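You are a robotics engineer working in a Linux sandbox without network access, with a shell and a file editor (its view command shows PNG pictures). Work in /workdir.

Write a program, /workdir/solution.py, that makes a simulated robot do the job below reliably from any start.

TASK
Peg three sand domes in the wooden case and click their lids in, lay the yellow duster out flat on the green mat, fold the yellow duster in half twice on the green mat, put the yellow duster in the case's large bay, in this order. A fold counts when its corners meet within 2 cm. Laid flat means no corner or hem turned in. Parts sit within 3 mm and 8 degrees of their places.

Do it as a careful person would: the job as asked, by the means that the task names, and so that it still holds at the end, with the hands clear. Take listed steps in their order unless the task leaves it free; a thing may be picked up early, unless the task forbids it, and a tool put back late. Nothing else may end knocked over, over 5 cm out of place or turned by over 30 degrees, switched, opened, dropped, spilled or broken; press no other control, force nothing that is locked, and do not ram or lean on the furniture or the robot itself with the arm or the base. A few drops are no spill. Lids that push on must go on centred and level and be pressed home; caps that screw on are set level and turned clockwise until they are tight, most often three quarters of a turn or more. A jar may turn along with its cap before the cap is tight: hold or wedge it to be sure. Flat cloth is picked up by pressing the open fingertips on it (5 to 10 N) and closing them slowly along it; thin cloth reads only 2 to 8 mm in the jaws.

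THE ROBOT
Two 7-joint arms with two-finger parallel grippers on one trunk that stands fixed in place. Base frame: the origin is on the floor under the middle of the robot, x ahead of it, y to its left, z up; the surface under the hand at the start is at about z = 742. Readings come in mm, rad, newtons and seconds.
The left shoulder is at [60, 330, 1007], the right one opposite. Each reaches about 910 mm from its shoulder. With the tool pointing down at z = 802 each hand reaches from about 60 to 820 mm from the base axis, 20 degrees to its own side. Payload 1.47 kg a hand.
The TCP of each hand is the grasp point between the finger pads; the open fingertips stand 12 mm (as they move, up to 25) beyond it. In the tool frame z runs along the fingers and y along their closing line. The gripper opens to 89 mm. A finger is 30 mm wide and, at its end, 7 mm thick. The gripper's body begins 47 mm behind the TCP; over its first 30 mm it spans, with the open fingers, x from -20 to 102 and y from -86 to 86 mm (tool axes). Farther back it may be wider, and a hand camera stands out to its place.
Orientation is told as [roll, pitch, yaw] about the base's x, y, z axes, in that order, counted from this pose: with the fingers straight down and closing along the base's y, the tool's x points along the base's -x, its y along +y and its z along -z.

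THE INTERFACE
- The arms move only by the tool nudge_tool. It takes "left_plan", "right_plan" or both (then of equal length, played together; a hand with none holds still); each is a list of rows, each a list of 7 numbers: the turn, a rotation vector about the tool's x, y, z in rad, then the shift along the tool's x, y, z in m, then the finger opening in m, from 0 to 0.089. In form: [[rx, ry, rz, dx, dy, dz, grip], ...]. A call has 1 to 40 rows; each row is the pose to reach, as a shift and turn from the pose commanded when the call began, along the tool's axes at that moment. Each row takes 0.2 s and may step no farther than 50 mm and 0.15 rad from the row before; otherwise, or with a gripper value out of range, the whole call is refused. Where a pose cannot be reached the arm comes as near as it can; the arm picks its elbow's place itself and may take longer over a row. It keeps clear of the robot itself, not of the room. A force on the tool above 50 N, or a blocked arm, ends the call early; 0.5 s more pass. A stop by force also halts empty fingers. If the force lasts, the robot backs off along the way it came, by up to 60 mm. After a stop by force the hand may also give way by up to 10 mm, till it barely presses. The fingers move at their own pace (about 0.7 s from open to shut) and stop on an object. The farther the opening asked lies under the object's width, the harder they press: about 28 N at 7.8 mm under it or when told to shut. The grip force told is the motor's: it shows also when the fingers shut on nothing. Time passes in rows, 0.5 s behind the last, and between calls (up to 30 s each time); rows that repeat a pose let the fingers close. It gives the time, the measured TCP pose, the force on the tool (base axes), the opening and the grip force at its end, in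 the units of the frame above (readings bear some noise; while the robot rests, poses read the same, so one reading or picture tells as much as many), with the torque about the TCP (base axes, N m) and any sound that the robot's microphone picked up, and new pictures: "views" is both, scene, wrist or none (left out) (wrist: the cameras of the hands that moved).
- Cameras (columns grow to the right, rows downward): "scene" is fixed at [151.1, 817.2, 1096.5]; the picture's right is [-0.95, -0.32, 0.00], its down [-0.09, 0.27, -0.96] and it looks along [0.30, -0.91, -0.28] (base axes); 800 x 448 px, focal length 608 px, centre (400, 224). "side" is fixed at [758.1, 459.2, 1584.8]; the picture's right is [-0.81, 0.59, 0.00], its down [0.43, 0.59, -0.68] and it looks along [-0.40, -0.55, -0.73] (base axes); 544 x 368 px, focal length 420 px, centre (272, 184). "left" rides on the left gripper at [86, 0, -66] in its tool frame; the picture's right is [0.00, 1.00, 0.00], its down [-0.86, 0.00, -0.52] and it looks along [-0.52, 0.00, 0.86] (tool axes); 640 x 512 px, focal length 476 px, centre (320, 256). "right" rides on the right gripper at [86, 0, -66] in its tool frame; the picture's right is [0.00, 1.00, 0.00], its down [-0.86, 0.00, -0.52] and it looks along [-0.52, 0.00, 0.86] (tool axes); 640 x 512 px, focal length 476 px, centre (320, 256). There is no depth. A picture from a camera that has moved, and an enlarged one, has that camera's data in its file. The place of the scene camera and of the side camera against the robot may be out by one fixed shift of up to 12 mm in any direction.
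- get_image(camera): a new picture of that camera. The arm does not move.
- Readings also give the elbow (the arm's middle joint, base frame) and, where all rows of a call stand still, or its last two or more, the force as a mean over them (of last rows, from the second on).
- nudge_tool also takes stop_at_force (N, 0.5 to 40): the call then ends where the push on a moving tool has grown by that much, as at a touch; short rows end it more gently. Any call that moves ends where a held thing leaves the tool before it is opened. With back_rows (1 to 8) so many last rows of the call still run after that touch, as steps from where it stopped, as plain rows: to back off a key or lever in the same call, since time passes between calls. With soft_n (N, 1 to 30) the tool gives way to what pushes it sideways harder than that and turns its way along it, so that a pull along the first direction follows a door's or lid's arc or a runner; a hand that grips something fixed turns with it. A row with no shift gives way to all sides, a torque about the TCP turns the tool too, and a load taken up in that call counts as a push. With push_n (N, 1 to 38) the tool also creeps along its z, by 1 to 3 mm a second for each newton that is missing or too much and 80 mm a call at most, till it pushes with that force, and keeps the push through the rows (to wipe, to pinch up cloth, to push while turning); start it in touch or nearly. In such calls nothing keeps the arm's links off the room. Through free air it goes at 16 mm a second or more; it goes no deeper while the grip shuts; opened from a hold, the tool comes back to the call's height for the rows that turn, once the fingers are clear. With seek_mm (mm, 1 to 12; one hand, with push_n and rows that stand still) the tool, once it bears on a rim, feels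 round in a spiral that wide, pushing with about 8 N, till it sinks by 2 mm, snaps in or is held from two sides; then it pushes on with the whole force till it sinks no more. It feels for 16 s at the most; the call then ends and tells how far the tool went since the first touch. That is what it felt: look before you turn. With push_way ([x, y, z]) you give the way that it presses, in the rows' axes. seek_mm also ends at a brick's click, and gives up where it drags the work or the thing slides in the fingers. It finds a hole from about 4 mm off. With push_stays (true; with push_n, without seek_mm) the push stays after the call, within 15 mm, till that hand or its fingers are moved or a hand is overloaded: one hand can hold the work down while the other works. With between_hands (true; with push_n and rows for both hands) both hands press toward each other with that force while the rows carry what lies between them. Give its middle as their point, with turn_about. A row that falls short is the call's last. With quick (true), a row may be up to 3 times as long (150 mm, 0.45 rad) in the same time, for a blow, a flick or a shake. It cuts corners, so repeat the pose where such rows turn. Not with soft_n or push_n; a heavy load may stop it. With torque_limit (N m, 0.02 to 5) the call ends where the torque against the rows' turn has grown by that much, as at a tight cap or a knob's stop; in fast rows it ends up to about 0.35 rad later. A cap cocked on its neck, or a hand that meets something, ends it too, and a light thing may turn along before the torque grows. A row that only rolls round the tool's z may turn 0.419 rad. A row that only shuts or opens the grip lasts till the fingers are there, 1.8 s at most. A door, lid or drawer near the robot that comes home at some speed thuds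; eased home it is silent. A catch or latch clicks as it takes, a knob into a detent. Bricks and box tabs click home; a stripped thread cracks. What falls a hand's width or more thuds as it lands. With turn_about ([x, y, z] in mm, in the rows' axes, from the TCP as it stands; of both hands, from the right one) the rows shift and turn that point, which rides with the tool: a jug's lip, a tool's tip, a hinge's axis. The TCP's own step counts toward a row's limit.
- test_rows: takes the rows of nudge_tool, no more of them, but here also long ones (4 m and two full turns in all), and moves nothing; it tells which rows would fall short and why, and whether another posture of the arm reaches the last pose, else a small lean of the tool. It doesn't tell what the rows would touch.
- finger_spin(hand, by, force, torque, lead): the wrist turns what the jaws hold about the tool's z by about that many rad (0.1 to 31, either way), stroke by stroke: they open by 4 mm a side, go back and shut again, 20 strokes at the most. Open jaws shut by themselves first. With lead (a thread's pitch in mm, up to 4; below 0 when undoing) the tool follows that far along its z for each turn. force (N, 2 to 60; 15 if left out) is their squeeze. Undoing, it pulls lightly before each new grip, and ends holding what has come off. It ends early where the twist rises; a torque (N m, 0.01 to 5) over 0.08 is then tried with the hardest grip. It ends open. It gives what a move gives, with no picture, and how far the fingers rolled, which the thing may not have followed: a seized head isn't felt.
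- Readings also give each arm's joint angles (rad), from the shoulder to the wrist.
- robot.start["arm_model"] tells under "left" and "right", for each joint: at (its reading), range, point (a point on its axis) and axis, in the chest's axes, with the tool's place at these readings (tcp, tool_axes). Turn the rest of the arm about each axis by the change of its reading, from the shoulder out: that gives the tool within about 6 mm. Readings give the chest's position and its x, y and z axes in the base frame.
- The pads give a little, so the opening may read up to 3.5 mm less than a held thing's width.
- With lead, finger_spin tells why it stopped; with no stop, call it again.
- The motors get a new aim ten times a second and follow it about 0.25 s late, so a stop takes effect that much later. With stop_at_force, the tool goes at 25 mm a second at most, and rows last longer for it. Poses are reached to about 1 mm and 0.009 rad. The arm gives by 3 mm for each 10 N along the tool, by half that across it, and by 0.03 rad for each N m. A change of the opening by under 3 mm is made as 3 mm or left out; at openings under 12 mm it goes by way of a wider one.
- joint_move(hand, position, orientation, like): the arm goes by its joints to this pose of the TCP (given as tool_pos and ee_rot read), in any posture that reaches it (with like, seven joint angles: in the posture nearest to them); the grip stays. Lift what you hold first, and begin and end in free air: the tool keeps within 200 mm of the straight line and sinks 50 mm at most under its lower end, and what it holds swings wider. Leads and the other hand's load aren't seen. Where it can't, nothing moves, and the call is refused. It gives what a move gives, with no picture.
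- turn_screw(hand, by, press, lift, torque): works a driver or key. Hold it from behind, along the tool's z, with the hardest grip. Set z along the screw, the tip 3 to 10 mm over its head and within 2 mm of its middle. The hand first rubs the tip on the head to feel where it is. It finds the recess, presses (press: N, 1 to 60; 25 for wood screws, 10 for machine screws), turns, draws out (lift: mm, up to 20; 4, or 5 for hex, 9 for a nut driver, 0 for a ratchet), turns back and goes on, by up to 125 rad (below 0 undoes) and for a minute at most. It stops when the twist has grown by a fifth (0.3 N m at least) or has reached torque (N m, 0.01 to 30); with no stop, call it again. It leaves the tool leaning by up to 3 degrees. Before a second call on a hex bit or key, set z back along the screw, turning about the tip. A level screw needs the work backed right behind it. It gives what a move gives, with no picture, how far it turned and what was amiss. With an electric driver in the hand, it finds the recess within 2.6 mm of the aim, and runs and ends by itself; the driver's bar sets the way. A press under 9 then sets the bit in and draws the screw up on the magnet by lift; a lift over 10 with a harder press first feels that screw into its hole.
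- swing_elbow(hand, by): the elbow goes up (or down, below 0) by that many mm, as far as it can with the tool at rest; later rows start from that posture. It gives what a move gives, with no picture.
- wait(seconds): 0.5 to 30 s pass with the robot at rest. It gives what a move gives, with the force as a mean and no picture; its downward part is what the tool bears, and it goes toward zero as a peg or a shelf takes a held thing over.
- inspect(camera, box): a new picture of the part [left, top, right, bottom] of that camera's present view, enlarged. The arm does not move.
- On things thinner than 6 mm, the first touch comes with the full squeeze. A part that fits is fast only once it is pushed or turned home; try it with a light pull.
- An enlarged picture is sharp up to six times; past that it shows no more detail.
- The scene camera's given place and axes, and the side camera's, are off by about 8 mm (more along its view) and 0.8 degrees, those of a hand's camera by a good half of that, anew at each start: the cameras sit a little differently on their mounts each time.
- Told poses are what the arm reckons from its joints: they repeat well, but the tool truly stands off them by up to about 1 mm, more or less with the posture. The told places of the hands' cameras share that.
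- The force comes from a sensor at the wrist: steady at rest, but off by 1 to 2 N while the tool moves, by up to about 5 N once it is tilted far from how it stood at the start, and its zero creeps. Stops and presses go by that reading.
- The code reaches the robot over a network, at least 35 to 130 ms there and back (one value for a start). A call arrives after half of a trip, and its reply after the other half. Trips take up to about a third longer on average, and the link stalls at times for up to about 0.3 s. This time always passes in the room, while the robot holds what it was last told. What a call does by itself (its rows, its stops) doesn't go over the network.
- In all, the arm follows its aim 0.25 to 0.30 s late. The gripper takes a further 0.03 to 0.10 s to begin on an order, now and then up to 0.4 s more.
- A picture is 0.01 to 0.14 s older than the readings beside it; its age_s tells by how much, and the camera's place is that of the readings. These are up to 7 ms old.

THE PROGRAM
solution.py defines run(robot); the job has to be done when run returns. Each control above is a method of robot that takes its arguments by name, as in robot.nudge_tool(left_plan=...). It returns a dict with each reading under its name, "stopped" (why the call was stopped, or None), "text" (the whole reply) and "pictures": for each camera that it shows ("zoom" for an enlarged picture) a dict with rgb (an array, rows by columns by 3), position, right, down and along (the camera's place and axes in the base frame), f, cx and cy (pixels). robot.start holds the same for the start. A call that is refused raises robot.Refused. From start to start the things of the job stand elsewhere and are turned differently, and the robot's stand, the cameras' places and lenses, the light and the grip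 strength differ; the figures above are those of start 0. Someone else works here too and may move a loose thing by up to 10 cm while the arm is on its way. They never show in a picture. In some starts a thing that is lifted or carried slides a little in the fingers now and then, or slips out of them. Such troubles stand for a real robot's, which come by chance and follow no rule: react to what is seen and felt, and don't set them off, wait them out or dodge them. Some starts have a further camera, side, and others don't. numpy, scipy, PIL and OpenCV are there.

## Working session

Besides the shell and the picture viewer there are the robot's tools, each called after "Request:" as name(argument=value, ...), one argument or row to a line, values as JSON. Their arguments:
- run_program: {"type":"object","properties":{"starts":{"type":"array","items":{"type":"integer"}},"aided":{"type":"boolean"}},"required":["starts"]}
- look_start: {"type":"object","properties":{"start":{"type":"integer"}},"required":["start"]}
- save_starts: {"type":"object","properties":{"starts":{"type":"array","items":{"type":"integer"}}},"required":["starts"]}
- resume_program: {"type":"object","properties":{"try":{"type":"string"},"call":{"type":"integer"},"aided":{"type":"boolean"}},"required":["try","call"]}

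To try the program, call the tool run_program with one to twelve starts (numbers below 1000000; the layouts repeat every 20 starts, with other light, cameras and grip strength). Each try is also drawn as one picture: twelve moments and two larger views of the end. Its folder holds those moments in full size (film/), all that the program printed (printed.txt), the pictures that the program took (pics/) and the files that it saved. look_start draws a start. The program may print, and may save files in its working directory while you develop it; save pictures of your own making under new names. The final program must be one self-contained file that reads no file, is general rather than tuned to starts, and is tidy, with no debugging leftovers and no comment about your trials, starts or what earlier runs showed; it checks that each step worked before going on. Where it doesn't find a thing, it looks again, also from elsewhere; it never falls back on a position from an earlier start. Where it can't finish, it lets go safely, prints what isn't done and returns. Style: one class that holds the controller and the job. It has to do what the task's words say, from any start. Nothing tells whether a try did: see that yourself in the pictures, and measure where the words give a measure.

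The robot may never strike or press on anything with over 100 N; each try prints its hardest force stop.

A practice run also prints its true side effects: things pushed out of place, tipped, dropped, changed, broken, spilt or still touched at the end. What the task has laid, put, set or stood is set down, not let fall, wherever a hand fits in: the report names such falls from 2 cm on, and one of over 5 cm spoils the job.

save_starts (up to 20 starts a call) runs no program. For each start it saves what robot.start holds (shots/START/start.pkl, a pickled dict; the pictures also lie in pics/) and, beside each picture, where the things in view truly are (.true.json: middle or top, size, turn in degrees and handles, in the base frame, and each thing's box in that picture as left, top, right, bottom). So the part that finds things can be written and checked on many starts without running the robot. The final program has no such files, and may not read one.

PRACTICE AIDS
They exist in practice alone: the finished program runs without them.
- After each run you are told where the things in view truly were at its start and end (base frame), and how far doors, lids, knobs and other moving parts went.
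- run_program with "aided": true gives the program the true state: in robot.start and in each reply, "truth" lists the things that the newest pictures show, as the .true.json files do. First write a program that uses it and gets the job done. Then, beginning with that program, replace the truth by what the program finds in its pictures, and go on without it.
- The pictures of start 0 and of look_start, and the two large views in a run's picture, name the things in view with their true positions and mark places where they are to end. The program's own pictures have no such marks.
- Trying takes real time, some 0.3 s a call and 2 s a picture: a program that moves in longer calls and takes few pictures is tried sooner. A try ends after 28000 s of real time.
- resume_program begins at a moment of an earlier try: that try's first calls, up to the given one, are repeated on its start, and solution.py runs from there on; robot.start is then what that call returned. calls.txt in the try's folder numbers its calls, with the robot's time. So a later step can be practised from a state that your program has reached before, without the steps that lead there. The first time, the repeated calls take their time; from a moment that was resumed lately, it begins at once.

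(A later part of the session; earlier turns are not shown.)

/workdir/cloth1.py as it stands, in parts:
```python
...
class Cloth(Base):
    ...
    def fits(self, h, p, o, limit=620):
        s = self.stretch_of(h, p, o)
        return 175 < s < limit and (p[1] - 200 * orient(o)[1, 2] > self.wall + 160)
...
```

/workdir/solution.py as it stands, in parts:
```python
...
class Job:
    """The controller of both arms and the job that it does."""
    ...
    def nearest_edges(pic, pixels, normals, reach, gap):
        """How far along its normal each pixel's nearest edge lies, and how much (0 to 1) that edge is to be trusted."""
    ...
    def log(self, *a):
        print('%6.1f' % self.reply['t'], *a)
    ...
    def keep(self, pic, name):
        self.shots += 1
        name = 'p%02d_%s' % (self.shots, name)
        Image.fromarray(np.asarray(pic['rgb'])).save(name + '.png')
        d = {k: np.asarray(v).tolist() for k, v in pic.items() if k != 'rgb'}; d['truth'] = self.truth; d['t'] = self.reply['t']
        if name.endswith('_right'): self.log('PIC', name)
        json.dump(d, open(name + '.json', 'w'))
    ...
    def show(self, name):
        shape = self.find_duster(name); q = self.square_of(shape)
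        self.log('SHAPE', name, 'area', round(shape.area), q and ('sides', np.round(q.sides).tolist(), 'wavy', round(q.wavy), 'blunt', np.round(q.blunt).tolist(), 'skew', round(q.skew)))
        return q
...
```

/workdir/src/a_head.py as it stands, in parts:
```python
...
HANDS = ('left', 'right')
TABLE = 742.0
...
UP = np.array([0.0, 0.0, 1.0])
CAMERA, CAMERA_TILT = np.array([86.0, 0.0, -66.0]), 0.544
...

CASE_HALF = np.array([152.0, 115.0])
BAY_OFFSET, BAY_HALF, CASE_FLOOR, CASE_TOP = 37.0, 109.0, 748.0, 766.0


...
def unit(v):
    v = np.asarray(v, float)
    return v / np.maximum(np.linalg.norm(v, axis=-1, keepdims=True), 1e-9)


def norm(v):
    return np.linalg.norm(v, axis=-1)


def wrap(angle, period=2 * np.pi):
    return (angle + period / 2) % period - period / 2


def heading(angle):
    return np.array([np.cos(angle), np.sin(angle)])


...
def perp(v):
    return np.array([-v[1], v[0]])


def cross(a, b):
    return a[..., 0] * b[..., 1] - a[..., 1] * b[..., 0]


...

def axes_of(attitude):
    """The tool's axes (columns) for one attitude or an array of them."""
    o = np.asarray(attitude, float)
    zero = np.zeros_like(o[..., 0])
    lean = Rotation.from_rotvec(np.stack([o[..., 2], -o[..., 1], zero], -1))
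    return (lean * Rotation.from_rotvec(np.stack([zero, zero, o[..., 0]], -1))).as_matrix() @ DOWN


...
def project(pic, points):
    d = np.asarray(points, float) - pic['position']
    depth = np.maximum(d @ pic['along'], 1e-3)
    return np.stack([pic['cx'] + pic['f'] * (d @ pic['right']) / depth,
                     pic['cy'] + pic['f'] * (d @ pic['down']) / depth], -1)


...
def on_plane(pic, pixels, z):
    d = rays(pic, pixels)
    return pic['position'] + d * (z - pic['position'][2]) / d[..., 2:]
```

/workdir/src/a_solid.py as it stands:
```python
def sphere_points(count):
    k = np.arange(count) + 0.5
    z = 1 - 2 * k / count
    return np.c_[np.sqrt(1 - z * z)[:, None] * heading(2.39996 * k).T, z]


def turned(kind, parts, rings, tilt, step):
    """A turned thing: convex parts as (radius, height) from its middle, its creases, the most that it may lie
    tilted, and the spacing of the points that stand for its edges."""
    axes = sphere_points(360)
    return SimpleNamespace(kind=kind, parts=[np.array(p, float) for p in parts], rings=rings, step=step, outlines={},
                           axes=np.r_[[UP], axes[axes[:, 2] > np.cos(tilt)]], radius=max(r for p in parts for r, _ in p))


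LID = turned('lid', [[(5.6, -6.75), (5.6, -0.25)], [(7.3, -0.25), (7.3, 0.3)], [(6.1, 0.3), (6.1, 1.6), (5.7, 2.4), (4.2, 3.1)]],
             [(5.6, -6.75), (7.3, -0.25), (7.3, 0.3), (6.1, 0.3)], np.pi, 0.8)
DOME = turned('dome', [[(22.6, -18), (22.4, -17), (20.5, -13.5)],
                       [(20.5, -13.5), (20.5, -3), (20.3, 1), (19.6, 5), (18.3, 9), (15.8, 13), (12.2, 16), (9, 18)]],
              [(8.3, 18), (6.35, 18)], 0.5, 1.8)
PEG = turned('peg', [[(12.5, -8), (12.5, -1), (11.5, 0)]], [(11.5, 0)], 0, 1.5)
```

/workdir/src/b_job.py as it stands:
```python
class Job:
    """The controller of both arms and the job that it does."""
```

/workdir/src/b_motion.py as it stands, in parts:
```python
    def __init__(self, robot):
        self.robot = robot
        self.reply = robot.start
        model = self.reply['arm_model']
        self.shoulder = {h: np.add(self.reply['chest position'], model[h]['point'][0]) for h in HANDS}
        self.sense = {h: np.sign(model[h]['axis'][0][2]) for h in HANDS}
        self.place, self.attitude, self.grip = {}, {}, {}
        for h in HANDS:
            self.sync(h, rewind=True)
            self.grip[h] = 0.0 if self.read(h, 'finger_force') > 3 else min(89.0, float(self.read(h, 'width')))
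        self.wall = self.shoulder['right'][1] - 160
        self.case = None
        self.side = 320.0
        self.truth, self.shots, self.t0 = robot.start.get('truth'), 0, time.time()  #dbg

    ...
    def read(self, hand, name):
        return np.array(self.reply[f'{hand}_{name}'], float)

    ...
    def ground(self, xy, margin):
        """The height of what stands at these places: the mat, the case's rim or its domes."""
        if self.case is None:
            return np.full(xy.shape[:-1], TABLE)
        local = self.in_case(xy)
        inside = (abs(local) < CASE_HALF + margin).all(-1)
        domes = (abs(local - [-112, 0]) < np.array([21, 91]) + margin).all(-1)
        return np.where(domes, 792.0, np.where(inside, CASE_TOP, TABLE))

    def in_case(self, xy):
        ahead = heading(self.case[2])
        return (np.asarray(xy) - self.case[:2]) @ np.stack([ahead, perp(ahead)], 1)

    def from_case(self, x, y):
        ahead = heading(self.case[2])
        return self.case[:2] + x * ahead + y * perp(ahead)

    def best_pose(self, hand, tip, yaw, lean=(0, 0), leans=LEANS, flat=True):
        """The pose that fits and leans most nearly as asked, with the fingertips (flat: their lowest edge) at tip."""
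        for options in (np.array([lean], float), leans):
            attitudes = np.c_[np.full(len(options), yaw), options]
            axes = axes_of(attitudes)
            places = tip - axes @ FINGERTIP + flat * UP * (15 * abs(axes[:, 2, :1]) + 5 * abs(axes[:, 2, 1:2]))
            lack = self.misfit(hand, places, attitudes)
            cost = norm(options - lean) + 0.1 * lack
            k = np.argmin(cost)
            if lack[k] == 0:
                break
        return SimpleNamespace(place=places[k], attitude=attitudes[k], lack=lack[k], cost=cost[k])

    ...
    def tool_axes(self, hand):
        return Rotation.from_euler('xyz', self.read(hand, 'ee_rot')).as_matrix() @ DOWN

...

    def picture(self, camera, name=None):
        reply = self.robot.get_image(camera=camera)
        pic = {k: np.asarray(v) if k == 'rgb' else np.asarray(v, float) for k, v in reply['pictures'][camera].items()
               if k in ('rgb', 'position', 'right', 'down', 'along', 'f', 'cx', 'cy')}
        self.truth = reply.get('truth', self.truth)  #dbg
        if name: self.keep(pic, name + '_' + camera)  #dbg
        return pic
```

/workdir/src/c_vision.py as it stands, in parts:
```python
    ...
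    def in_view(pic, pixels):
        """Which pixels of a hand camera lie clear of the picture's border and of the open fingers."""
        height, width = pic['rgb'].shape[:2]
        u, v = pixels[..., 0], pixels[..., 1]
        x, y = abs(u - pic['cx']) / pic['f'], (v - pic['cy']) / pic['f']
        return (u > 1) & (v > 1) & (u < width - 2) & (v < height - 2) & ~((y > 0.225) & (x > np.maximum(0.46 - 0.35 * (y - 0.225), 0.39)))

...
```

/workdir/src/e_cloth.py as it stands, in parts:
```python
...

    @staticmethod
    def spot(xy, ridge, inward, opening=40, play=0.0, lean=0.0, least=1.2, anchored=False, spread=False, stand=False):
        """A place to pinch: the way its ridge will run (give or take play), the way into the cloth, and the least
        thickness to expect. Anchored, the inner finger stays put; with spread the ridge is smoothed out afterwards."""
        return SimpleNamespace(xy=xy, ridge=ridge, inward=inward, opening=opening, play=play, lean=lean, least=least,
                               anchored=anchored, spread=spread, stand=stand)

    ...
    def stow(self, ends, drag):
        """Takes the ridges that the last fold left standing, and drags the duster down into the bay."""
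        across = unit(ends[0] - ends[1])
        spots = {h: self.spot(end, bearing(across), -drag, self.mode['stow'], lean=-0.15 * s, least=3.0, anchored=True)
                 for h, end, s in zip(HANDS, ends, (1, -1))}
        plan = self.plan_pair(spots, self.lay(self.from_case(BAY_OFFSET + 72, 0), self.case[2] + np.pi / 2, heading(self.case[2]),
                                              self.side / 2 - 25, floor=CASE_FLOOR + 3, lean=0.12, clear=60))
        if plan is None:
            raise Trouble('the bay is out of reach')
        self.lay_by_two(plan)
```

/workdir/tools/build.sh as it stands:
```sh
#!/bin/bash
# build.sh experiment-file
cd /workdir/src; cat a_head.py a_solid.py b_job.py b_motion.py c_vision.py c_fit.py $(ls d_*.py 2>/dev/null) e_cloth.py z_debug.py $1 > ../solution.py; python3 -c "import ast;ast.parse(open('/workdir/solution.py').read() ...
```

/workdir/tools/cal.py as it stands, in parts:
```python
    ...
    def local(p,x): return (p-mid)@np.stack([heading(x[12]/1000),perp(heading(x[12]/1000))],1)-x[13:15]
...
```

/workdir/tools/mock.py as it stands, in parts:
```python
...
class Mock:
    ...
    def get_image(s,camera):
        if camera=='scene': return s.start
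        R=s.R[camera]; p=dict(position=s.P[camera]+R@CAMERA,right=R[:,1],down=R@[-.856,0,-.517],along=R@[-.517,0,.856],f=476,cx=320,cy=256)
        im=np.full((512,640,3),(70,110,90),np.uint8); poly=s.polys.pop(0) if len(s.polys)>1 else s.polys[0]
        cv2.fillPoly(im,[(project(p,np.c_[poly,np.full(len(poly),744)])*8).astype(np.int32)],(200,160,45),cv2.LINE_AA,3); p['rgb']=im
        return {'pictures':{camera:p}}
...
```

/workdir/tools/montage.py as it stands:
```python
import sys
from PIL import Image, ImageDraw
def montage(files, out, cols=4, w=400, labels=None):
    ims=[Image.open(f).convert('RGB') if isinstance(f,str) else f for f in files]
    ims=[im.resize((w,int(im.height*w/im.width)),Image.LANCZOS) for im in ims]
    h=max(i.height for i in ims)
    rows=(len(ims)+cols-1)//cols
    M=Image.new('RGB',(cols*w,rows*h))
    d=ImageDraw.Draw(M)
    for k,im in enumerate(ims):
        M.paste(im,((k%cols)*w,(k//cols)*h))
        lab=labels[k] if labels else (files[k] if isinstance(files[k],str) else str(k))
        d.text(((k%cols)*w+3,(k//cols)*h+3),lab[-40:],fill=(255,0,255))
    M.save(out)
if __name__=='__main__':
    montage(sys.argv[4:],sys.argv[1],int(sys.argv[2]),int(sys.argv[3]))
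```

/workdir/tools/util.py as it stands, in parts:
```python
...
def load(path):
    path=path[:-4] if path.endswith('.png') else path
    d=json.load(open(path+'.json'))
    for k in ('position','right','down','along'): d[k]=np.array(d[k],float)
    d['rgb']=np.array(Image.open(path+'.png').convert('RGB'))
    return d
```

View /workdir/tmp/a.png

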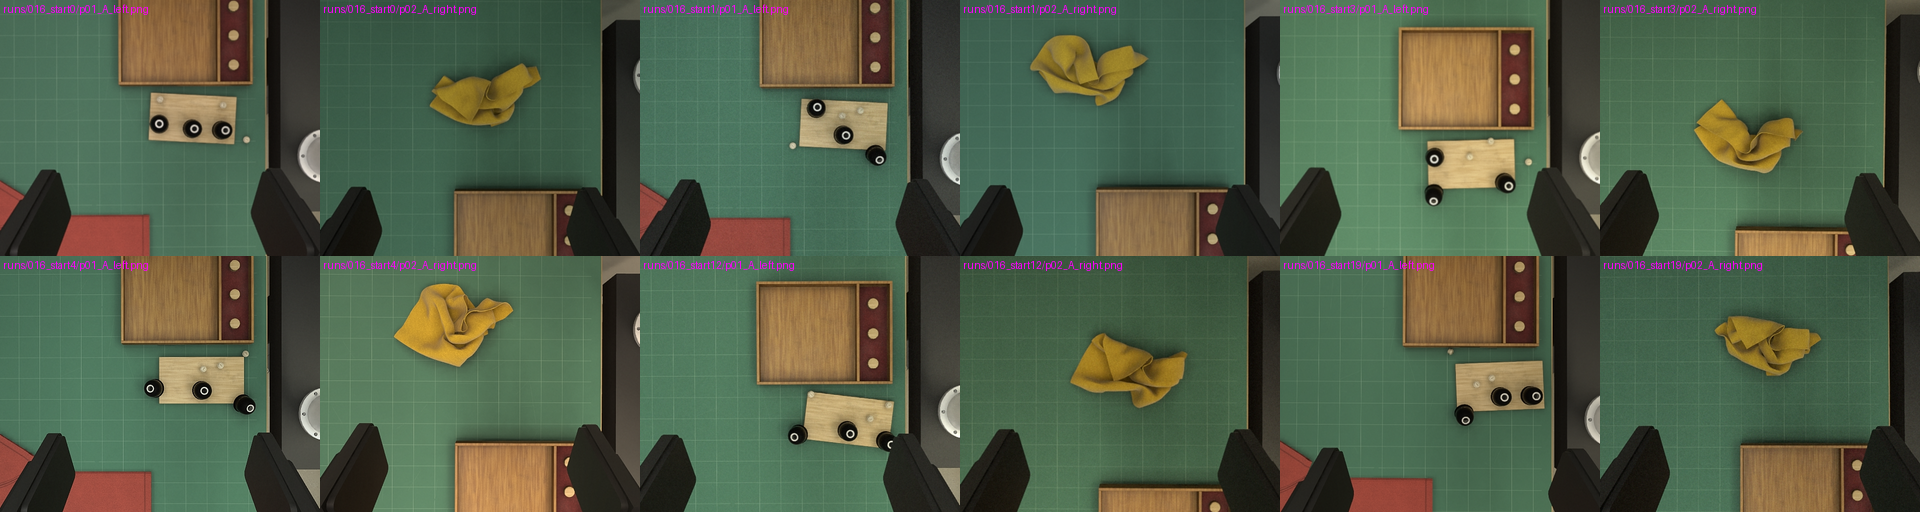

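```bash
cd /workdir && python3 - <<'E'
import re
s=open('src/a_head.py').read()
s=s.replace('''CASE_HALF = np.array([152.0, 115.0])
BAY_OFFSET, BAY_HALF, CASE_FLOOR, CASE_TOP = 37.0, 109.0, 748.0, 766.0
''','''GRID = 50.0
CASE_HALF, BOARD_HALF = np.array([152.0, 115.0]), np.array([100.0, 55.0])
CASE_FLOOR, CASE_TOP, BOARD_TOP, PEG_TOP = TABLE + 6, TABLE + 24, TABLE + 8, TABLE + 13.3
BAY_OFFSET, BAY_HALF, PEG_OFFSET, PEG_BAY_HALF = 37.0, 109.0, -112.2, 33.8
PEG_ROW = (-68.5, 0.0, 68.5)
''')
s=s.replace('''def axes_of(attitude):''','''def local(xy, pose):
    """Places in the axes of a pose (x, y, angle) on the table."""
    ahead = heading(pose[2])
    return (np.asarray(xy)[..., :2] - pose[:2]) @ np.stack([ahead, perp(ahead)], 1)


def placed(xy, pose):
    ahead = heading(pose[2])
    return pose[:2] + np.asarray(xy) @ np.stack([ahead, perp(ahead)])


def outside(*beyond):
    """The distance from a block, given how far a point lies beyond each pair of its faces; negative within."""
    beyond = np.stack(np.broadcast_arrays(*beyond), -1)
    return norm(np.maximum(beyond, 0)) + np.minimum(beyond.max(-1), 0)


def axes_of(attitude):''')
open('src/a_head.py','w').write(s)
s=open('src/a_solid.py').read()
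s=s.replace("PEG = turned('peg', [[(12.5, -8), (12.5, -1), (11.5, 0)]], [(11.5, 0)], 0, 1.5)","PEG = turned('peg', [[(12.2, -7), (12.2, -0.6), (11.6, 0)]], [(11.6, 0)], 0, 1.5)")
open('src/a_solid.py','w').write(s)
s=open('src/b_motion.py').read()
a=s.index("    def in_case(self, xy):"); b=s.index("    def best_pose(")
s=s[:a]+s[b:]
s=s.replace('''        local = self.in_case(xy)
        inside = (abs(local) < CASE_HALF + margin).all(-1)
        domes = (abs(local - [-112, 0]) < np.array([21, 91]) + margin).all(-1)''','''        xy = local(xy, self.case)
        inside = (abs(xy) < CASE_HALF + margin).all(-1)
        domes = (abs(xy - [PEG_OFFSET, 0]) < np.array([21, 91]) + margin).all(-1)''')
a=s.index("    def picture(self")
s=s[:a].rstrip()+'\n\n'
s=s.replace("        self.case = None\n","        self.mounts = {h: np.zeros(6) for h in HANDS}\n        self.case, self.board = None, None\n")
open('src/b_motion.py','w').write(s)
s=open('src/c_vision.py').read()
s=s.replace('''    @staticmethod
    def tints(pic, blur=1.0):''','''    def picture(self, hand, name=None, box=None):
        """A picture of a hand's camera, or an enlarged part of it, with the camera's true place."""
        if box is None:
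            told = self.robot.get_image(camera=hand)['pictures'][hand]
        else:
            told = self.robot.inspect(camera=hand, box=box)['pictures']['zoom']
        pic = {k: np.array(told[k], float) for k in ('position', 'right', 'down', 'along', 'f')}
        pic.update(rgb=np.asarray(told['rgb']), cx=told['cx'] - 0.5, cy=told['cy'] - 0.5, hand=hand)
        if box is None:
            self.lenses[hand] = pic['f'], pic['cx'], pic['cy'], *pic['rgb'].shape[1::-1]
        pic = self.mounted(pic, self.mounts[hand])
        if name: self.keep(pic, name + '_' + hand)  #dbg
        return pic

    def zoom(self, hand, aim, half, name=None):
        """An enlarged picture of all that lies within half of aim."""
        f, cx, cy, width, height = self.lenses[hand]
        x, y, z = (aim - self.read(hand, 'tool_pos')) @ self.tool_axes(hand) - CAMERA
        down, along = -x * np.cos(CAMERA_TILT) - z * np.sin(CAMERA_TILT), z * np.cos(CAMERA_TILT) - x * np.sin(CAMERA_TILT)
        size = np.minimum(np.array([1.25, 1]) * half * f / along, [width / 2, height / 2])
        middle = np.clip([cx + f * y / along, cy + f * down / along], size, [width, height] - size)
        return self.picture(hand, name, [int(v) for v in (*(middle - size), *(middle + size))])

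    @staticmethod
    def mounted(pic, error):
        """The picture with its camera shifted (mm) and turned (mrad) along the camera's own axes."""
        axes = np.stack([pic['right'], pic['down'], pic['along']], 1)
        right, down, along = (axes @ Rotation.from_rotvec(error[3:] / 1000).as_matrix()).T
        return dict(pic, position=pic['position'] + axes @ error[:3], right=right, down=down, along=along)

    @staticmethod
    def tints(pic, blur=1.0):''')
open('src/c_vision.py','w').write(s)
s=open('src/b_motion.py').read()
s=s.replace("        self.mounts = {h: np.zeros(6) for h in HANDS}\n","        self.mounts, self.lenses = {h: np.zeros(6) for h in HANDS}, {}\n")
open('src/b_motion.py','w').write(s)
s=open('src/e_cloth.py').read()
s=s.replace("self.from_case(BAY_OFFSET + 72, 0)","placed([BAY_OFFSET + 72, 0], self.case)")
open('src/e_cloth.py','w').write(s)
E
cat > src/d_0survey.py <<'E'

    # ------------------------------------------------------------------ finding the things

    def mat_mask(self, pic):
        red, blue, light = self.tints(pic, 2.0)
        return ((abs(red) < 0.15) & (abs(blue) < 0.15) & (light > -0.8)).astype(np.uint8)

    def grid_pixels(self, pic):
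        """Pixels on the lines of the mat's grid."""
        mat = cv2.erode(self.mat_mask(pic), np.ones((11, 11), np.uint8)) > 0
        smooth = cv2.GaussianBlur(np.log(pic['rgb'].astype(np.float32).mean(2) + 3), (0, 0), 1.5)
        xx, yy, xy = (cv2.Sobel(smooth, -1, *d) for d in ((2, 0), (0, 2), (1, 1)))
        ridge = np.hypot((xx - yy) / 2, xy) - (xx + yy) / 2
        pixels = np.argwhere(mat & (ridge > np.percentile(ridge[mat], 96)))[:, ::-1]
        return pixels[np.linspace(0, len(pixels) - 1, 1500).astype(int)]

    def calibrate(self, pics):
        """Finds how the cameras sit on the hands: all pictures must show one and the same square grid on the mat."""
        pixels = [self.grid_pixels(pic) for pic in pics]

        def on_mat(x):
            errors = dict(zip(HANDS, x[:12].reshape(2, 6)))
            return [on_plane(self.mounted(pic, errors[pic['hand']]), uv, TABLE) for pic, uv in zip(pics, pixels)]

        def off_grid(x):
            return wrap(local(np.concatenate(on_mat(x)), grid + x[12:] * [1, 1, 0.001]), GRID)

        def wave(angle):
            return np.exp(2j * np.pi / GRID * local(first, np.r_[first.mean(0)[:2], angle])).mean(0)

        x = np.zeros(15)
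        first = on_mat(x)[0]
        angle = max(np.arange(-0.8, 0.8, 0.01), key=lambda a: abs(wave(a)).sum())
        grid = np.r_[placed(np.angle(wave(angle)) * GRID / 2 / np.pi, np.r_[first.mean(0)[:2], angle]), angle]
        for gate in (14, 8, 4, 2.5, 2):
            off = abs(off_grid(x))
            on_line = (off < gate) & (off[:, ::-1] > gate)
            x = least_squares(lambda x: np.r_[off_grid(x)[on_line] / 2, x[:12] / np.tile(np.repeat([3, 5], 3), 2)], x,
                              loss='soft_l1', max_nfev=5).x
        self.log('CAL', np.round(x, 1).tolist(), np.round(np.median(abs(off_grid(x)).min(1).reshape(-1, 1500), 1), 2))  #dbg
        self.mounts = dict(zip(HANDS, x[:12].reshape(2, 6)))

    def plan_view(self, pic, layers, z, cell):
        """The places of a grid of cells at height z, and layers of a picture at these places (zero where unseen)."""
        middle = on_plane(pic, [pic['cx'], pic['cy']], z)
        steps = np.arange(-0.85, 0.85, cell / norm(middle - pic['position'])) * norm(middle - pic['position'])
        places = middle + np.stack(np.meshgrid(steps, steps, [0], indexing='ij'), -1)[:, :, 0]
        pixels = project(pic, places).astype(np.float32)
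        seen = self.in_view(pic, pixels)
        return places, np.stack([cv2.remap(layer.astype(np.float32), pixels, None, cv2.INTER_LINEAR) * seen for layer in layers], -1)

    def mat_corner(self, pics):
        """The near right corner of as much of the mat as the pictures show."""
        seen = []
        for pic in pics:
            mat = cv2.morphologyEx(self.mat_mask(pic), cv2.MORPH_OPEN, np.ones((15, 15), np.uint8))
            labels = cv2.connectedComponents(mat)[1]
            seen.append(on_plane(pic, np.argwhere(labels == np.bincount(labels[labels > 0]).argmax())[::7, ::-1], TABLE))
        return np.percentile(np.concatenate(seen)[:, :2], 0.02, axis=0)

    def find_box(self, pic, half, top, pattern, turn):
        """The pose of the box whose pattern (weights of wood and of maroon at its own places) fits the picture best,
        and how well it fits. The box is taken to lie beside the case, once that is known."""
        red, blue, _ = self.tints(pic)
        places, layers = self.plan_view(pic, [(abs(red - 0.62) < 0.22) & (blue > -0.42), red > 0.84], top - 4, 4.0)
        if half is BOARD_HALF:
            layers[(abs(local(places, self.case)) < CASE_HALF + 10).all(-1)] = 0
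        steps = np.arange(-55, 56) * 4.0
        around, best = np.stack(np.meshgrid(steps, steps, indexing='ij'), -1), (-1, None)
        for angle in np.arange(-turn / 2, turn / 2, 0.06):
            weights = np.stack(pattern(local(around, np.array([0, 0, angle]))), -1).astype(np.float32)
            scores = sum(cv2.filter2D(layers[..., k], -1, weights[..., k], borderType=cv2.BORDER_CONSTANT) for k in (0, 1))
            score = scores.max() / np.maximum(weights, 0).sum()
            if score > best[0]:
                best = score, np.r_[places.reshape(-1, 3)[scores.argmax(), :2], angle]
        return self.refine_box(pic, half, top, best[1]), best[0]

    def refine_box(self, pic, half, top, pose):
        """Draws the outline of a box that stands on the mat onto the picture's edges."""
        ways = np.repeat([[1, 0], [0, 1], [-1, 0], [0, -1]], 40, 0)
        points = (ways + ways[:, ::-1] * np.tile(np.linspace(-0.93, 0.93, 40), 4)[:, None]) * half
        mat = self.mat_mask(pic)
        for reach in (4, 3, 2, 1.5, 1, 1):
            xy, out = placed(points, pose), placed(ways, pose) - pose[:2]
            facing = ((pic['position'][:2] - xy) * out).sum(1) > 0
            edge = np.c_[xy, np.where(facing, TABLE, top)]
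            along = project(pic, edge + np.cross(UP, np.c_[out, 0 * facing])) - project(pic, edge)
            pixels, normals = project(pic, edge), unit(along) @ [[0, 1], [-1, 0]]
            scale = ((project(pic, edge + np.c_[out, 0 * facing]) - pixels) * normals).sum(1)
            off, weight = self.nearest_edges(pic, pixels, normals, reach * abs(scale).mean(), 1.0)
            beyond = (pixels + normals * (scale * 9)[:, None]).astype(np.float32)
            weight = weight * self.in_view(pic, pixels) * cv2.remap(mat, beyond[None], None, cv2.INTER_NEAREST)[0]
            rows = np.r_[np.c_[out, cross(xy - pose[:2], out), off / scale] * weight[:, None], np.diag([0.3, 0.3, 30, 0])]
            pose = pose + np.linalg.lstsq(rows[:, :3], rows[:, 3], rcond=None)[0]
        return pose

    def find_case(self, pic):
        def pattern(xy):
            body, near = ((abs(xy) < CASE_HALF + margin).all(-1) for margin in (0, 25))
            bay = (abs(xy - [PEG_OFFSET, 0]) < [PEG_BAY_HALF, BAY_HALF]).all(-1)
            return 1.0 * (body & ~bay) - (near & ~body), 4.0 * bay - 1.0 * (near & ~bay)

        return self.find_box(pic, CASE_HALF, CASE_TOP, pattern, 2 * np.pi)

    def find_board(self, pic):
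        def pattern(xy):
            body, near = ((abs(xy) < BOARD_HALF + margin).all(-1) for margin in (0, 30))
            return 2.0 * body - near, 0.0 * body

        return self.find_box(pic, BOARD_HALF, BOARD_TOP, pattern, np.pi)

    def spots_of(self, pic, layer, z, radius, least):
        """The places and strengths of round spots of that radius in a layer, the strongest first."""
        cell = radius / 5
        places, view = self.plan_view(pic, [layer, np.ones_like(layer)], z, cell)
        r = np.hypot(*np.mgrid[-9:10, -9:10]) / 5
        disc, ring = (mask / mask.sum() for mask in (r < 0.95, (r > 1.2) & (r < 1.7)))
        inside, around = (cv2.filter2D(view, -1, kernel) for kernel in (disc, ring))
        scores = (inside[..., 0] - around[..., 0] / np.maximum(around[..., 1], 0.1)) * (inside[..., 1] > 0.95)
        peaks = (scores > least) & (scores >= cv2.dilate(scores, np.ones((11, 11), np.uint8)))
        return sorted(zip(scores[peaks], places[peaks]), key=lambda spot: -spot[0])
E
tools/build.sh x_survey.py
cat > tools/coarse.py <<'E'
import sys,glob,json,time; sys.path[:0]=['/workdir','/workdir/tools']
from solution import *; from util import load; from montage import montage
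np.set_printoptions(precision=1,suppress=True,linewidth=200)
J=Job.__new__(Job); J.log=print
def ld(f):
    p=load(f); p['cx']-=0.5; p['cy']-=0.5; p['hand']=f[:-4].split('_')[-1]; return p
def things(k): return json.load(open(f'/workdir/shots/{k}/pics/000_scene.true.json'))['things']
def views():
  for d in sorted(glob.glob('/workdir/runs/01[67]_*')):
    k=int(d.split('start')[1]); P=[ld(f) for f in sorted(glob.glob(d+'/p*_[AB]_*.png'))]
    J.log=lambda *a:None; J.calibrate(P); P=[J.mounted(p,J.mounts[p['hand']]) for p in P]
    yield d,k,P
if __name__=='__main__':
  import pickle; out=[]
  for d,k,P in views():
    T={t['name']:t for t in things(k)}; t=time.time()
    print(d[-11:],'mat',J.mat_corner(P)-(np.array(T['green mat']['top'][:2])-[392.5,620]))
    for p in P[::2]:
        c,s=J.find_case(p); J.case=c; b,sb=J.find_board(p)
        print('   case',c[:2]-T['wooden case']['centre'][:2],round(np.degrees(c[2]),1),round(s,2),'board',b[:2]-T['dome board']['centre'][:2],round(np.degrees(b[2])-90-T['dome board']['yaw'],1),round(sb,2),round(time.time()-t,1))
        out.append((k,p,c,b))
  pickle.dump(out,open('/workdir/tmp/coarse.pkl','wb'))
E
python3 tools/coarse.py
```

```text
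/016_start0 mat [  3.5 101.8]
   case [0.3 0.2] -0.0 0.71 board [ 0.5 -0.2] -0.1 0.93 1.6
/016_start1 mat [  2.1 112.4]
   case [-1.2  1.7] 0.0 0.75 board [-0.8  2.3] 0.2 0.9 1.6
016_start11 mat [4.5 3.6]
   case [0.5 0.5] 0.1 0.88 board [1.1 0.9] -0.2 0.84 1.4
016_start12 mat [ 4.2 11. ]
   case [ 1.8 -2.2] 0.0 0.86 board [ 2.2 -2.6] 0.0 0.91 1.4
016_start13 mat [  2.  106.4]
   case [-1.7  2.3] -0.2 0.78 board [-1.   2.8] -0.2 0.89 1.4
016_start16 mat [2.1 8.6]
   case [0.6 4.6] -0.3 0.87 board [1.3 4.6] -0.1 0.89 1.6
016_start17 mat [ -1.5 111.7]
   case [3.6 2.3] 0.0 0.77 board [3.8 2.8] 0.1 0.88 1.4
016_start19 mat [ -0.1 106. ]
   case [-3.8 -0.1] -0.0 0.79 board [-3.8  0.7] 0.4 0.86 1.4
/016_start2 mat [4.5 9.5]
   case [ 1.4 -2.9] 0.2 0.86 board [ 0.2 -2.9] 0.5 0.87 1.4
/016_start3 mat [ 4.3 10.6]
   case [ 3.5 -4.5] -0.1 0.85 board [ 5.  -4.8] -0.7 0.89 1.4
/016_start4 mat [  3.2 106.7]
   case [ 0.3 -1.3] 0.1 0.76 board [ 1.1 -0.7] 0.2 0.91 1.4
/016_start9 mat [ 3.9 -1.1]
   case [ 0.6 -1.8] 0.1 0.86 board [ 0.2 -1.7] 0.2 0.87 1.4
/017_start0 mat [ 2.6 36.3]
   case [-0.5 -1.7] 0.1 0.85 board [-0.3 -0.9] 0.0 0.94 1.5
   case [ 0.4 53.4] 0.2 0.54 board [ 1.4 27.9] -0.0 0.58 2.3
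017_start11 mat [3.  5.3]
   case [-0.3  1.4] 0.0 0.87 board [-4.2  3.4] -0.1 0.81 1.6
   case [-0.1  6.7] -0.1 0.4 board [0.4 1.3] -0.3 0.89 2.5
017_start13 mat [ 1.8 37.1]
   case [-0.3 -0.2] 0.1 0.85 board [-0.6  0.3] 0.1 0.89 1.4
   case [-0.5 -0. ] 0.1 0.53 board [-0.6  0.2] 0.0 0.89 2.3
017_start16 mat [2.7 3. ]
   case [0.6 1.3] -0.1 0.87 board [1.3 2. ] 0.0 0.88 1.4
   case [0.7 1. ] -0.2 0.53 board [1.2 1.1] 0.0 0.88 2.2
017_start17 mat [ 1.9 64.4]
   case [ 0.1 -1.9] 0.1 0.85 board [-0.5 -0.4] 0.1 0.88 1.4
   case [ 0.  -0.6] 0.0 0.54 board [-0.3 -0.5] 0.1 0.88 2.2
017_start19 mat [ 0.6 66.8]
   case [-0.8  2.6] 0.0 0.84 board [-1.   2.1] 0.6 0.84 1.4
   case [-1.1  3.1] -0.6 0.54 board [-1.2  1.7] 0.7 0.85 2.2
/017_start2 mat [1.8 9.9]
   case [-0.8  0.6] -0.0 0.85 board [-0.7  1.7] -0.2 0.86 1.4
   case [-0.5  0.7] -0.3 0.55 board [-0.6  0.5] 0.0 0.85 2.2
/017_start6 mat [ 1.9 53.8]
   case [0.5 0.2] 0.1 0.7 board [1.  0.4] -0.5 0.89 1.4
   case [0.4 0.5] 0.1 0.57 board [1.  0.6] -0.4 0.87 2.2
/017_start9 mat [1.7 1.8]
   case [-0.3  0.1] -0.0 0.88 board [-0.6  1.6] -0.2 0.85 1.4
   case [-0.3 -0.2] 0.1 0.56 board [-0.6  0.1] 0.0 0.87 2.3
```

```bash
cd /workdir && python3 tools/montage.py tmp/a.png 4 480 runs/017_start0/p0[13]_*.png runs/017_start11/p0[13]_*.png; cat runs/017_start0/printed.txt | head -30
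```

```text
real 90
```

View /workdir/tmp/a.png

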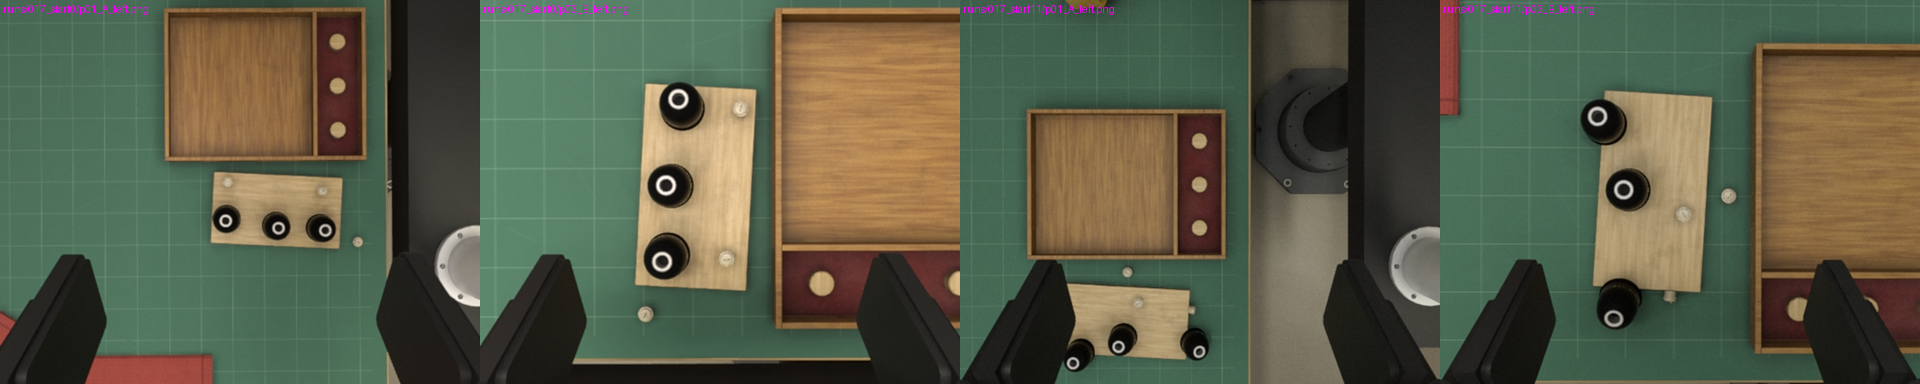

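```bash
cd /workdir && python3 - <<'E'
s=open('src/d_0survey.py').read()
s=s.replace('''        places, layers = self.plan_view(pic, [(abs(red - 0.62) < 0.22) & (blue > -0.42), red > 0.84], top - 4, 4.0)''','''        wood = (abs(red - 0.62) < 0.22) & (blue > -0.42)
        places, layers = self.plan_view(pic, [1.0 * wood - self.mat_mask(pic), red > 0.84], top - 4, 4.0)''')
s=s.replace("score = scores.max() / np.maximum(weights, 0).sum()","score = scores.max() / (abs(weights[..., 0]).sum() + np.maximum(weights[..., 1], 0).sum())")
open('src/d_0survey.py','w').write(s)
E
tools/build.sh x_survey.py; python3 tools/coarse.py | grep -v mat | tail -18
cat > tools/spots.py <<'E'
from coarse import *
import pickle
D=pickle.load(open('/workdir/tmp/coarse.pkl','rb'))
def rep(spots,T,tol):
    hit=[max([s for s,p in spots if norm(p[:2]-t['centre'][:2])<tol]+[0]) for t in T]
    err=[min([norm(p[:2]-t['centre'][:2]) for s,p in spots]+[99]) for t in T]
    false=[(round(float(s),2),p[:2].round().astype(int).tolist()) for s,p in spots if min(norm(p[:2]-t['centre'][:2]) for t in T)>tol][:3]
    return '%s err %s false %s'%(np.round(hit,2).tolist(),np.round(err).tolist(),false)
for k,p,c,b in D:
    T=things(k); red,blue,light=J.tints(p); J.case=c
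    if sys.argv[1]=='dome':
        print(k,rep(J.spots_of(p,light<-1.0,768,21,0.3),[t for t in T if t['name'].endswith('dome')],15))
    else:
        domes=[t for t in T if t['name'].endswith('dome')]
        L=eval(sys.argv[2])
        sp=[(s,q) for s,q in J.spots_of(p,L,752,7,0.03) if all(norm(project(p,q)-project(p,np.array(t['centre'])))>30*p['f']/norm(q-p['position']) for t in domes)]
        print(k,round(p['position'][2]),rep(sp,[t for t in T if t['name'].endswith('lid')],9))
E
python3 tools/spots.py dome; python3 tools/spots.py lid "np.clip(blue+0.3,0,0.35)/0.35*(light>0.1)*(red>0.25)*(red<0.7)"
```

```text
   case [-0.5 -1.7] 0.1 0.8 board [-0.3 -0.9] 0.0 0.82 1.5
   case [ 0.3 -0.8] 0.0 0.48 board [-0.1 -1.3] 0.0 0.8 2.4
   case [-0.3  1.4] 0.0 0.86 board [-9.3  3.4] 0.2 0.71 1.6
   case [1.6 6.4] -2.8 0.41 board [0.4 1.3] -0.3 0.84 2.7
   case [-0.4  0.2] -0.1 0.82 board [-0.6  0.3] 0.2 0.79 1.6
   case [-0.5 -0. ] 0.1 0.49 board [-0.6  0.2] 0.0 0.79 2.6
   case [0.6 1.3] -0.1 0.86 board [1.3 2. ] 0.0 0.76 1.6
   case [0.7 1. ] -0.2 0.49 board [1.2 1.1] 0.0 0.78 2.5
   case [ 0.  -0.8] -0.0 0.83 board [-0.5 -0.4] 0.1 0.81 1.5
   case [ 0.  -0.6] 0.0 0.49 board [-0.3 -0.5] 0.1 0.83 2.3
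   case [-0.8  2.6] 0.0 0.83 board [-1.   2.1] 0.6 0.79 1.6
   case [-1.1  3.1] -0.6 0.49 board [-1.2  1.7] 0.7 0.79 2.5
   case [-0.8  0.6] -0.0 0.85 board [-0.8  1.2] 0.1 0.75 1.6
   case [-0.5  0.7] -0.3 0.5 board [-0.6  0.5] 0.0 0.77 2.4
   case [0.5 0.2] 0.1 0.67 board [1.  0.4] -0.5 0.8 1.5
   case [0.4 0.5] 0.1 0.51 board [1.  0.6] -0.4 0.8 2.4
   case [-0.3  0.1] -0.0 0.87 board [-0.6  1.6] -0.2 0.76 1.5
   case [-0.3 -0.2] 0.1 0.5 board [-0.6  0.1] 0.0 0.74 2.5
0 [0.6100000143051147, 0.6299999952316284, 0.6499999761581421] err [3.0, 2.0, 2.0] false [(0.62, [191, 2]), (0.59, [266, 145]), (0.59, [296, 23])]
1 [0.7699999809265137, 0.6399999856948853, 0.699999988079071] err [7.0, 4.0, 2.0] false [(0.61, [191, -3]), (0.56, [262, 140]), (0.55, [187, 362])]
11 [0.75, 0.6299999952316284, 0.6899999976158142] err [8.0, 3.0, 7.0] false [(0.71, [678, 384]), (0.58, [414, 291]), (0.57, [220, 388])]
12 [0.5400000214576721, 0.7200000286102295, 0.7200000286102295] err [10.0, 4.0, 6.0] false [(0.62, [265, 236]), (0.59, [190, 5]), (0.59, [265, 63])]
13 [0.6800000071525574, 0.6600000262260437, 0.6399999856948853] err [2.0, 4.0, 2.0] false [(0.65, [187, -6]), (0.59, [359, 141]), (0.57, [191, 351])]
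16 [0.8299999833106995, 0.8399999737739563, 0.8299999833106995] err [7.0, 5.0, 8.0] false [(0.65, [188, -9]), (0.6, [360, 243]), (0.58, [192, 353])]
17 [0.6800000071525574, 0.7300000190734863, 0.6399999856948853] err [4.0, 5.0, 3.0] false [(0.65, [193, 352]), (0.63, [365, 142]), (0.57, [189, -5])]
19 [0.7099999785423279, 0.7300000190734863, 0.7799999713897705] err [3.0, 3.0, 8.0] false [(0.65, [187, -13]), (0.65, [187, 344]), (0.58, [187, 147])]
2 [0.0, 0.7, 0.85] err [17.0, 6.0, 14.0] false [(0.79, [269, 402]), (0.62, [265, 238]), (0.61, [265, 61])]
3 [0.65, 0.57, 0.0] err [10.0, 10.0, 16.0] false [(0.82, [467, 401]), (0.66, [270, 238]), (0.58, [724, 355])]
4 [0.8700000047683716, 0.6700000166893005, 0.699999988079071] err [10.0, 4.0, 3.0] false [(0.65, [189, -6]), (0.61, [265, 141]), (0.6, [294, 23])]
9 [0.0, 0.85, 0.73] err [16.0, 12.0, 2.0] false [(0.8, [260, 390]), (0.65, [264, 239]), (0.64, [264, 62])]
0 [0.6200000047683716, 0.6100000143051147, 0.6600000262260437] err [3.0, 1.0, 2.0] false [(0.64, [188, -49]), (0.63, [297, 23]), (0.63, [264, -32])]
0 [0.7599999904632568, 0.7099999785423279, 0.6700000166893005] err [1.0, 2.0, 4.0] false [(0.6, [259, 138]), (0.56, [259, 96]), (0.51, [293, 142])]
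11 [0.7799999713897705, 0.75, 0.6399999856948853] err [7.0, 8.0, 7.0] false [(0.72, [657, 338]), (0.58, [409, 287]), (0.54, [195, 338])]
11 [0.8899999856948853, 0.6399999856948853, 0.699999988079071] err [8.0, 2.0, 2.0] false [(0.55, [411, 294]), (0.51, [462, 529]), (0.5, [458, 252])]
13 [0.6399999856948853, 0.6800000071525574, 0.6399999856948853] err [3.0, 1.0, 2.0] false [(0.62, [186, -56]), (0.62, [358, 141]), (0.61, [392, -35])]
13 [0.7300000190734863, 0.7599999904632568, 0.6800000071525574] err [1.0, 2.0, 1.0] false [(0.64, [360, 139]), (0.5, [301, 156])]
16 [0.8799999952316284, 0.8399999737739563, 0.8700000047683716] err [11.0, 8.0, 9.0] false [(0.65, [362, 241]), (0.56, [185, -66]), (0.52, [185, 254])]
16 [0.9100000262260437, 0.800000011920929, 0.8600000143051147] err [11.0, 7.0, 9.0] false [(0.7, [363, 242]), (0.34, [313, 221])]
17 [0.699999988079071, 0.6399999856948853, 0.6299999952316284] err [2.0, 1.0, 2.0] false [(0.61, [360, 137]), (0.59, [394, -35]), (0.57, [365, -35])]
17 [0.7300000190734863, 0.7400000095367432, 0.75] err [1.0, 2.0, 1.0] false [(0.69, [364, 139])]
19 [0.7099999785423279, 0.6899999976158142, 0.8199999928474426] err [3.0, 1.0, 8.0] false [(0.61, [262, -33]), (0.59, [296, 26]), (0.57, [262, 143])]
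19 [0.7599999904632568, 0.6899999976158142, 0.8999999761581421] err [1.0, 4.0, 9.0] false [(0.67, [260, 143]), (0.64, [188, 126]), (0.5, [176, 281])]
2 [0.8899999856948853, 0.7400000095367432, 0.8999999761581421] err [12.0, 3.0, 11.0] false [(0.64, [265, 241]), (0.64, [261, 64]), (0.57, [294, 119])]
2 [0.8700000047683716, 0.7300000190734863, 0.8199999928474426] err [7.0, 2.0, 10.0] false [(0.59, [192, 422]), (0.57, [264, 242]), (0.57, [293, 246])]
6 [0.8100000023841858, 0.6899999976158142, 0.5899999737739563] err [7.0, 8.0, 2.0] false [(0.67, [663, 336]), (0.6, [180, 277]), (0.57, [235, 134])]
6 [0.8600000143051147, 0.7799999713897705, 0.7200000286102295] err [10.0, 9.0, 2.0] false [(0.7, [314, 90]), (0.63, [242, 124]), (0.62, [238, 86])]
9 [0.9200000166893005, 0.8700000047683716, 0.6800000071525574] err [11.0, 9.0, 1.0] false [(0.67, [264, 241]), (0.63, [260, 65]), (0.6, [189, 128])]
9 [0.9100000262260437, 0.7699999809265137, 0.7099999785423279] err [10.0, 7.0, 2.0] false [(0.59, [260, 239]), (0.56, [189, 213]), (0.54, [294, 159])]
0 1303 [0.3499999940395355, 0.9200000166893005, 0.33000001311302185] err [1.0, 1.0, 1.0] false [(0.46, [85, 275]), (0.4, [99, 285]), (0.38, [118, 340])]
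1 1300 [0.3100000023841858, 0.36000001430511475, 0.9700000286102295] err [3.0, 3.0, 2.0] false [(0.38, [117, 321]), (0.37, [97, 287]), (0.37, [118, 342])]
11 1314 [0.25999999046325684, 0.9700000286102295, 0.5099999904632568] err [2.0, 1.0, 4.0] false [(0.5, [205, 359]), (0.48, [79, 276]), (0.43, [282, 252])]
12 1298 [0.5600000023841858, 0.4000000059604645, 0.6800000071525574] err [4.0, 1.0, 2.0] false [(0.38, [101, 284]), (0.37, [203, 369]), (0.37, [88, 273])]
13 1299 [0.7900000214576721, 0.7300000190734863, 0.9700000286102295] err [3.0, 4.0, 2.0] false [(0.49, [291, 257]), (0.41, [253, 261]), (0.4, [249, 432])]
16 1296 [0.8199999928474426, 0.800000011920929, 0.6700000166893005] err [5.0, 5.0, 5.0] false [(0.5, [82, 282]), (0.49, [292, 454]), (0.45, [272, 466])]
17 1292 [0.9399999976158142, 0.44999998807907104, 0.8999999761581421] err [5.0, 8.0, 5.0] false [(0.47, [290, 258]), (0.47, [249, 442]), (0.44, [258, 260])]
19 1295 [0.3199999928474426, 0.4099999964237213, 0.44999998807907104] err [4.0, 5.0, 2.0] false [(0.43, [98, 287]), (0.41, [115, 340]), (0.41, [224, 298])]
2 1304 [0.38999998569488525, 0.9399999976158142, 0.3199999928474426] err [1.0, 4.0, 2.0] false [(0.51, [92, 308]), (0.46, [98, 283]), (0.4, [119, 315])]
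3 1299 [0.5600000023841858, 0.3400000035762787, 0.9700000286102295] err [6.0, 6.0, 7.0] false [(0.51, [475, 294]), (0.4, [103, 281]), (0.39, [124, 316])]
4 1311 [0.3199999928474426, 0.8700000047683716, 0.3199999928474426] err [0.0, 1.0, 0.0] false [(0.42, [119, 321]), (0.42, [119, 339]), (0.41, [99, 286])]
9 1301 [0.9100000262260437, 0.3499999940395355, 0.3199999928474426] err [2.0, 1.0, 1.0] false [(0.43, [119, 337]), (0.42, [119, 318]), (0.38, [87, 271])]
0 1302 [0.36000001430511475, 0.9200000166893005, 0.3100000023841858] err [1.0, 1.0, 0.0] false [(0.41, [282, 293]), (0.37, [68, 272]), (0.37, [99, 284])]
0 1102 [0.41999998688697815, 0.8100000023841858, 0.3799999952316284] err [2.0, 1.0, 2.0] false [(0.41, [284, 293]), (0.37, [464, 228]), (0.29, [278, 199])]
11 1313 [0.2800000011920929, 0.9700000286102295, 0.5199999809265137] err [4.0, 2.0, 4.0] false [(0.6, [85, 306]), (0.44, [272, 225]), (0.43, [456, 473])]
11 1114 [0.30000001192092896, 0.9800000190734863, 0.2800000011920929] err [2.0, 3.0, 2.0] false [(0.37, [457, 472]), (0.36, [423, 272]), (0.34, [531, 468])]
13 1299 [0.7699999809265137, 0.7300000190734863, 0.9700000286102295] err [1.0, 2.0, 0.0] false [(0.48, [219, 291]), (0.47, [278, 225]), (0.46, [79, 277])]
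13 1099 [0.800000011920929, 0.6700000166893005, 0.9800000190734863] err [0.0, 2.0, 1.0] false [(0.33, [524, 299]), (0.31, [394, 202]), (0.31, [397, 299])]
16 1296 [0.8100000023841858, 0.800000011920929, 0.7099999785423279] err [2.0, 3.0, 4.0] false [(0.49, [87, 308]), (0.41, [80, 280]), (0.41, [99, 289])]
16 1095 [0.6299999952316284, 0.8199999928474426, 0.7699999809265137] err [2.0, 2.0, 3.0] false [(0.37, [546, 400]), (0.3, [374, 221]), (0.29, [389, 411])]
17 1292 [0.949999988079071, 0.4300000071525574, 0.9100000262260437] err [1.0, 4.0, 2.0] false [(0.54, [233, 408]), (0.47, [273, 226]), (0.45, [547, 297])]
17 1092 [0.8199999928474426, 0.46000000834465027, 0.8899999856948853] err [0.0, 4.0, 2.0] false [(0.35, [362, 298]), (0.35, [362, 202]), (0.33, [430, 201])]
19 1294 [0.33000001311302185, 0.4699999988079071, 0.46000000834465027] err [2.0, 4.0, 3.0] false [(0.54, [81, 277]), (0.42, [226, 300]), (0.39, [117, 317])]
19 1094 [0.3100000023841858, 0.3199999928474426, 0.5699999928474426] err [1.0, 3.0, 2.0] false [(0.43, [194, 338]), (0.43, [196, 268]), (0.41, [225, 299])]
2 1304 [0.30000001192092896, 0.9700000286102295, 0.3199999928474426] err [2.0, 0.0, 2.0] false [(0.53, [82, 303]), (0.47, [198, 310]), (0.44, [79, 278])]
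2 1104 [0.2800000011920929, 0.9900000095367432, 0.33000001311302185] err [1.0, 1.0, 2.0] false [(0.54, [196, 449]), (0.39, [178, 461]), (0.39, [447, 399])]
6 1304 [0.6600000262260437, 0.3199999928474426, 0.27000001072883606] err [1.0, 2.0, 2.0] false [(0.67, [226, 464]), (0.64, [244, 227]), (0.45, [70, 335])]
6 1104 [0.75, 0.3100000023841858, 0.3199999928474426] err [2.0, 1.0, 2.0] false [(0.45, [496, 251]), (0.37, [311, 247]), (0.34, [313, 152])]
9 1301 [0.9100000262260437, 0.3400000035762787, 0.33000001311302185] err [1.0, 2.0, 2.0] false [(0.42, [199, 225]), (0.41, [80, 276]), (0.41, [447, 302])]
9 1100 [0.7099999785423279, 0.33000001311302185, 0.3700000047683716] err [1.0, 2.0, 2.0] false [(0.51, [196, 449]), (0.39, [180, 459]), (0.38, [446, 301])]
```

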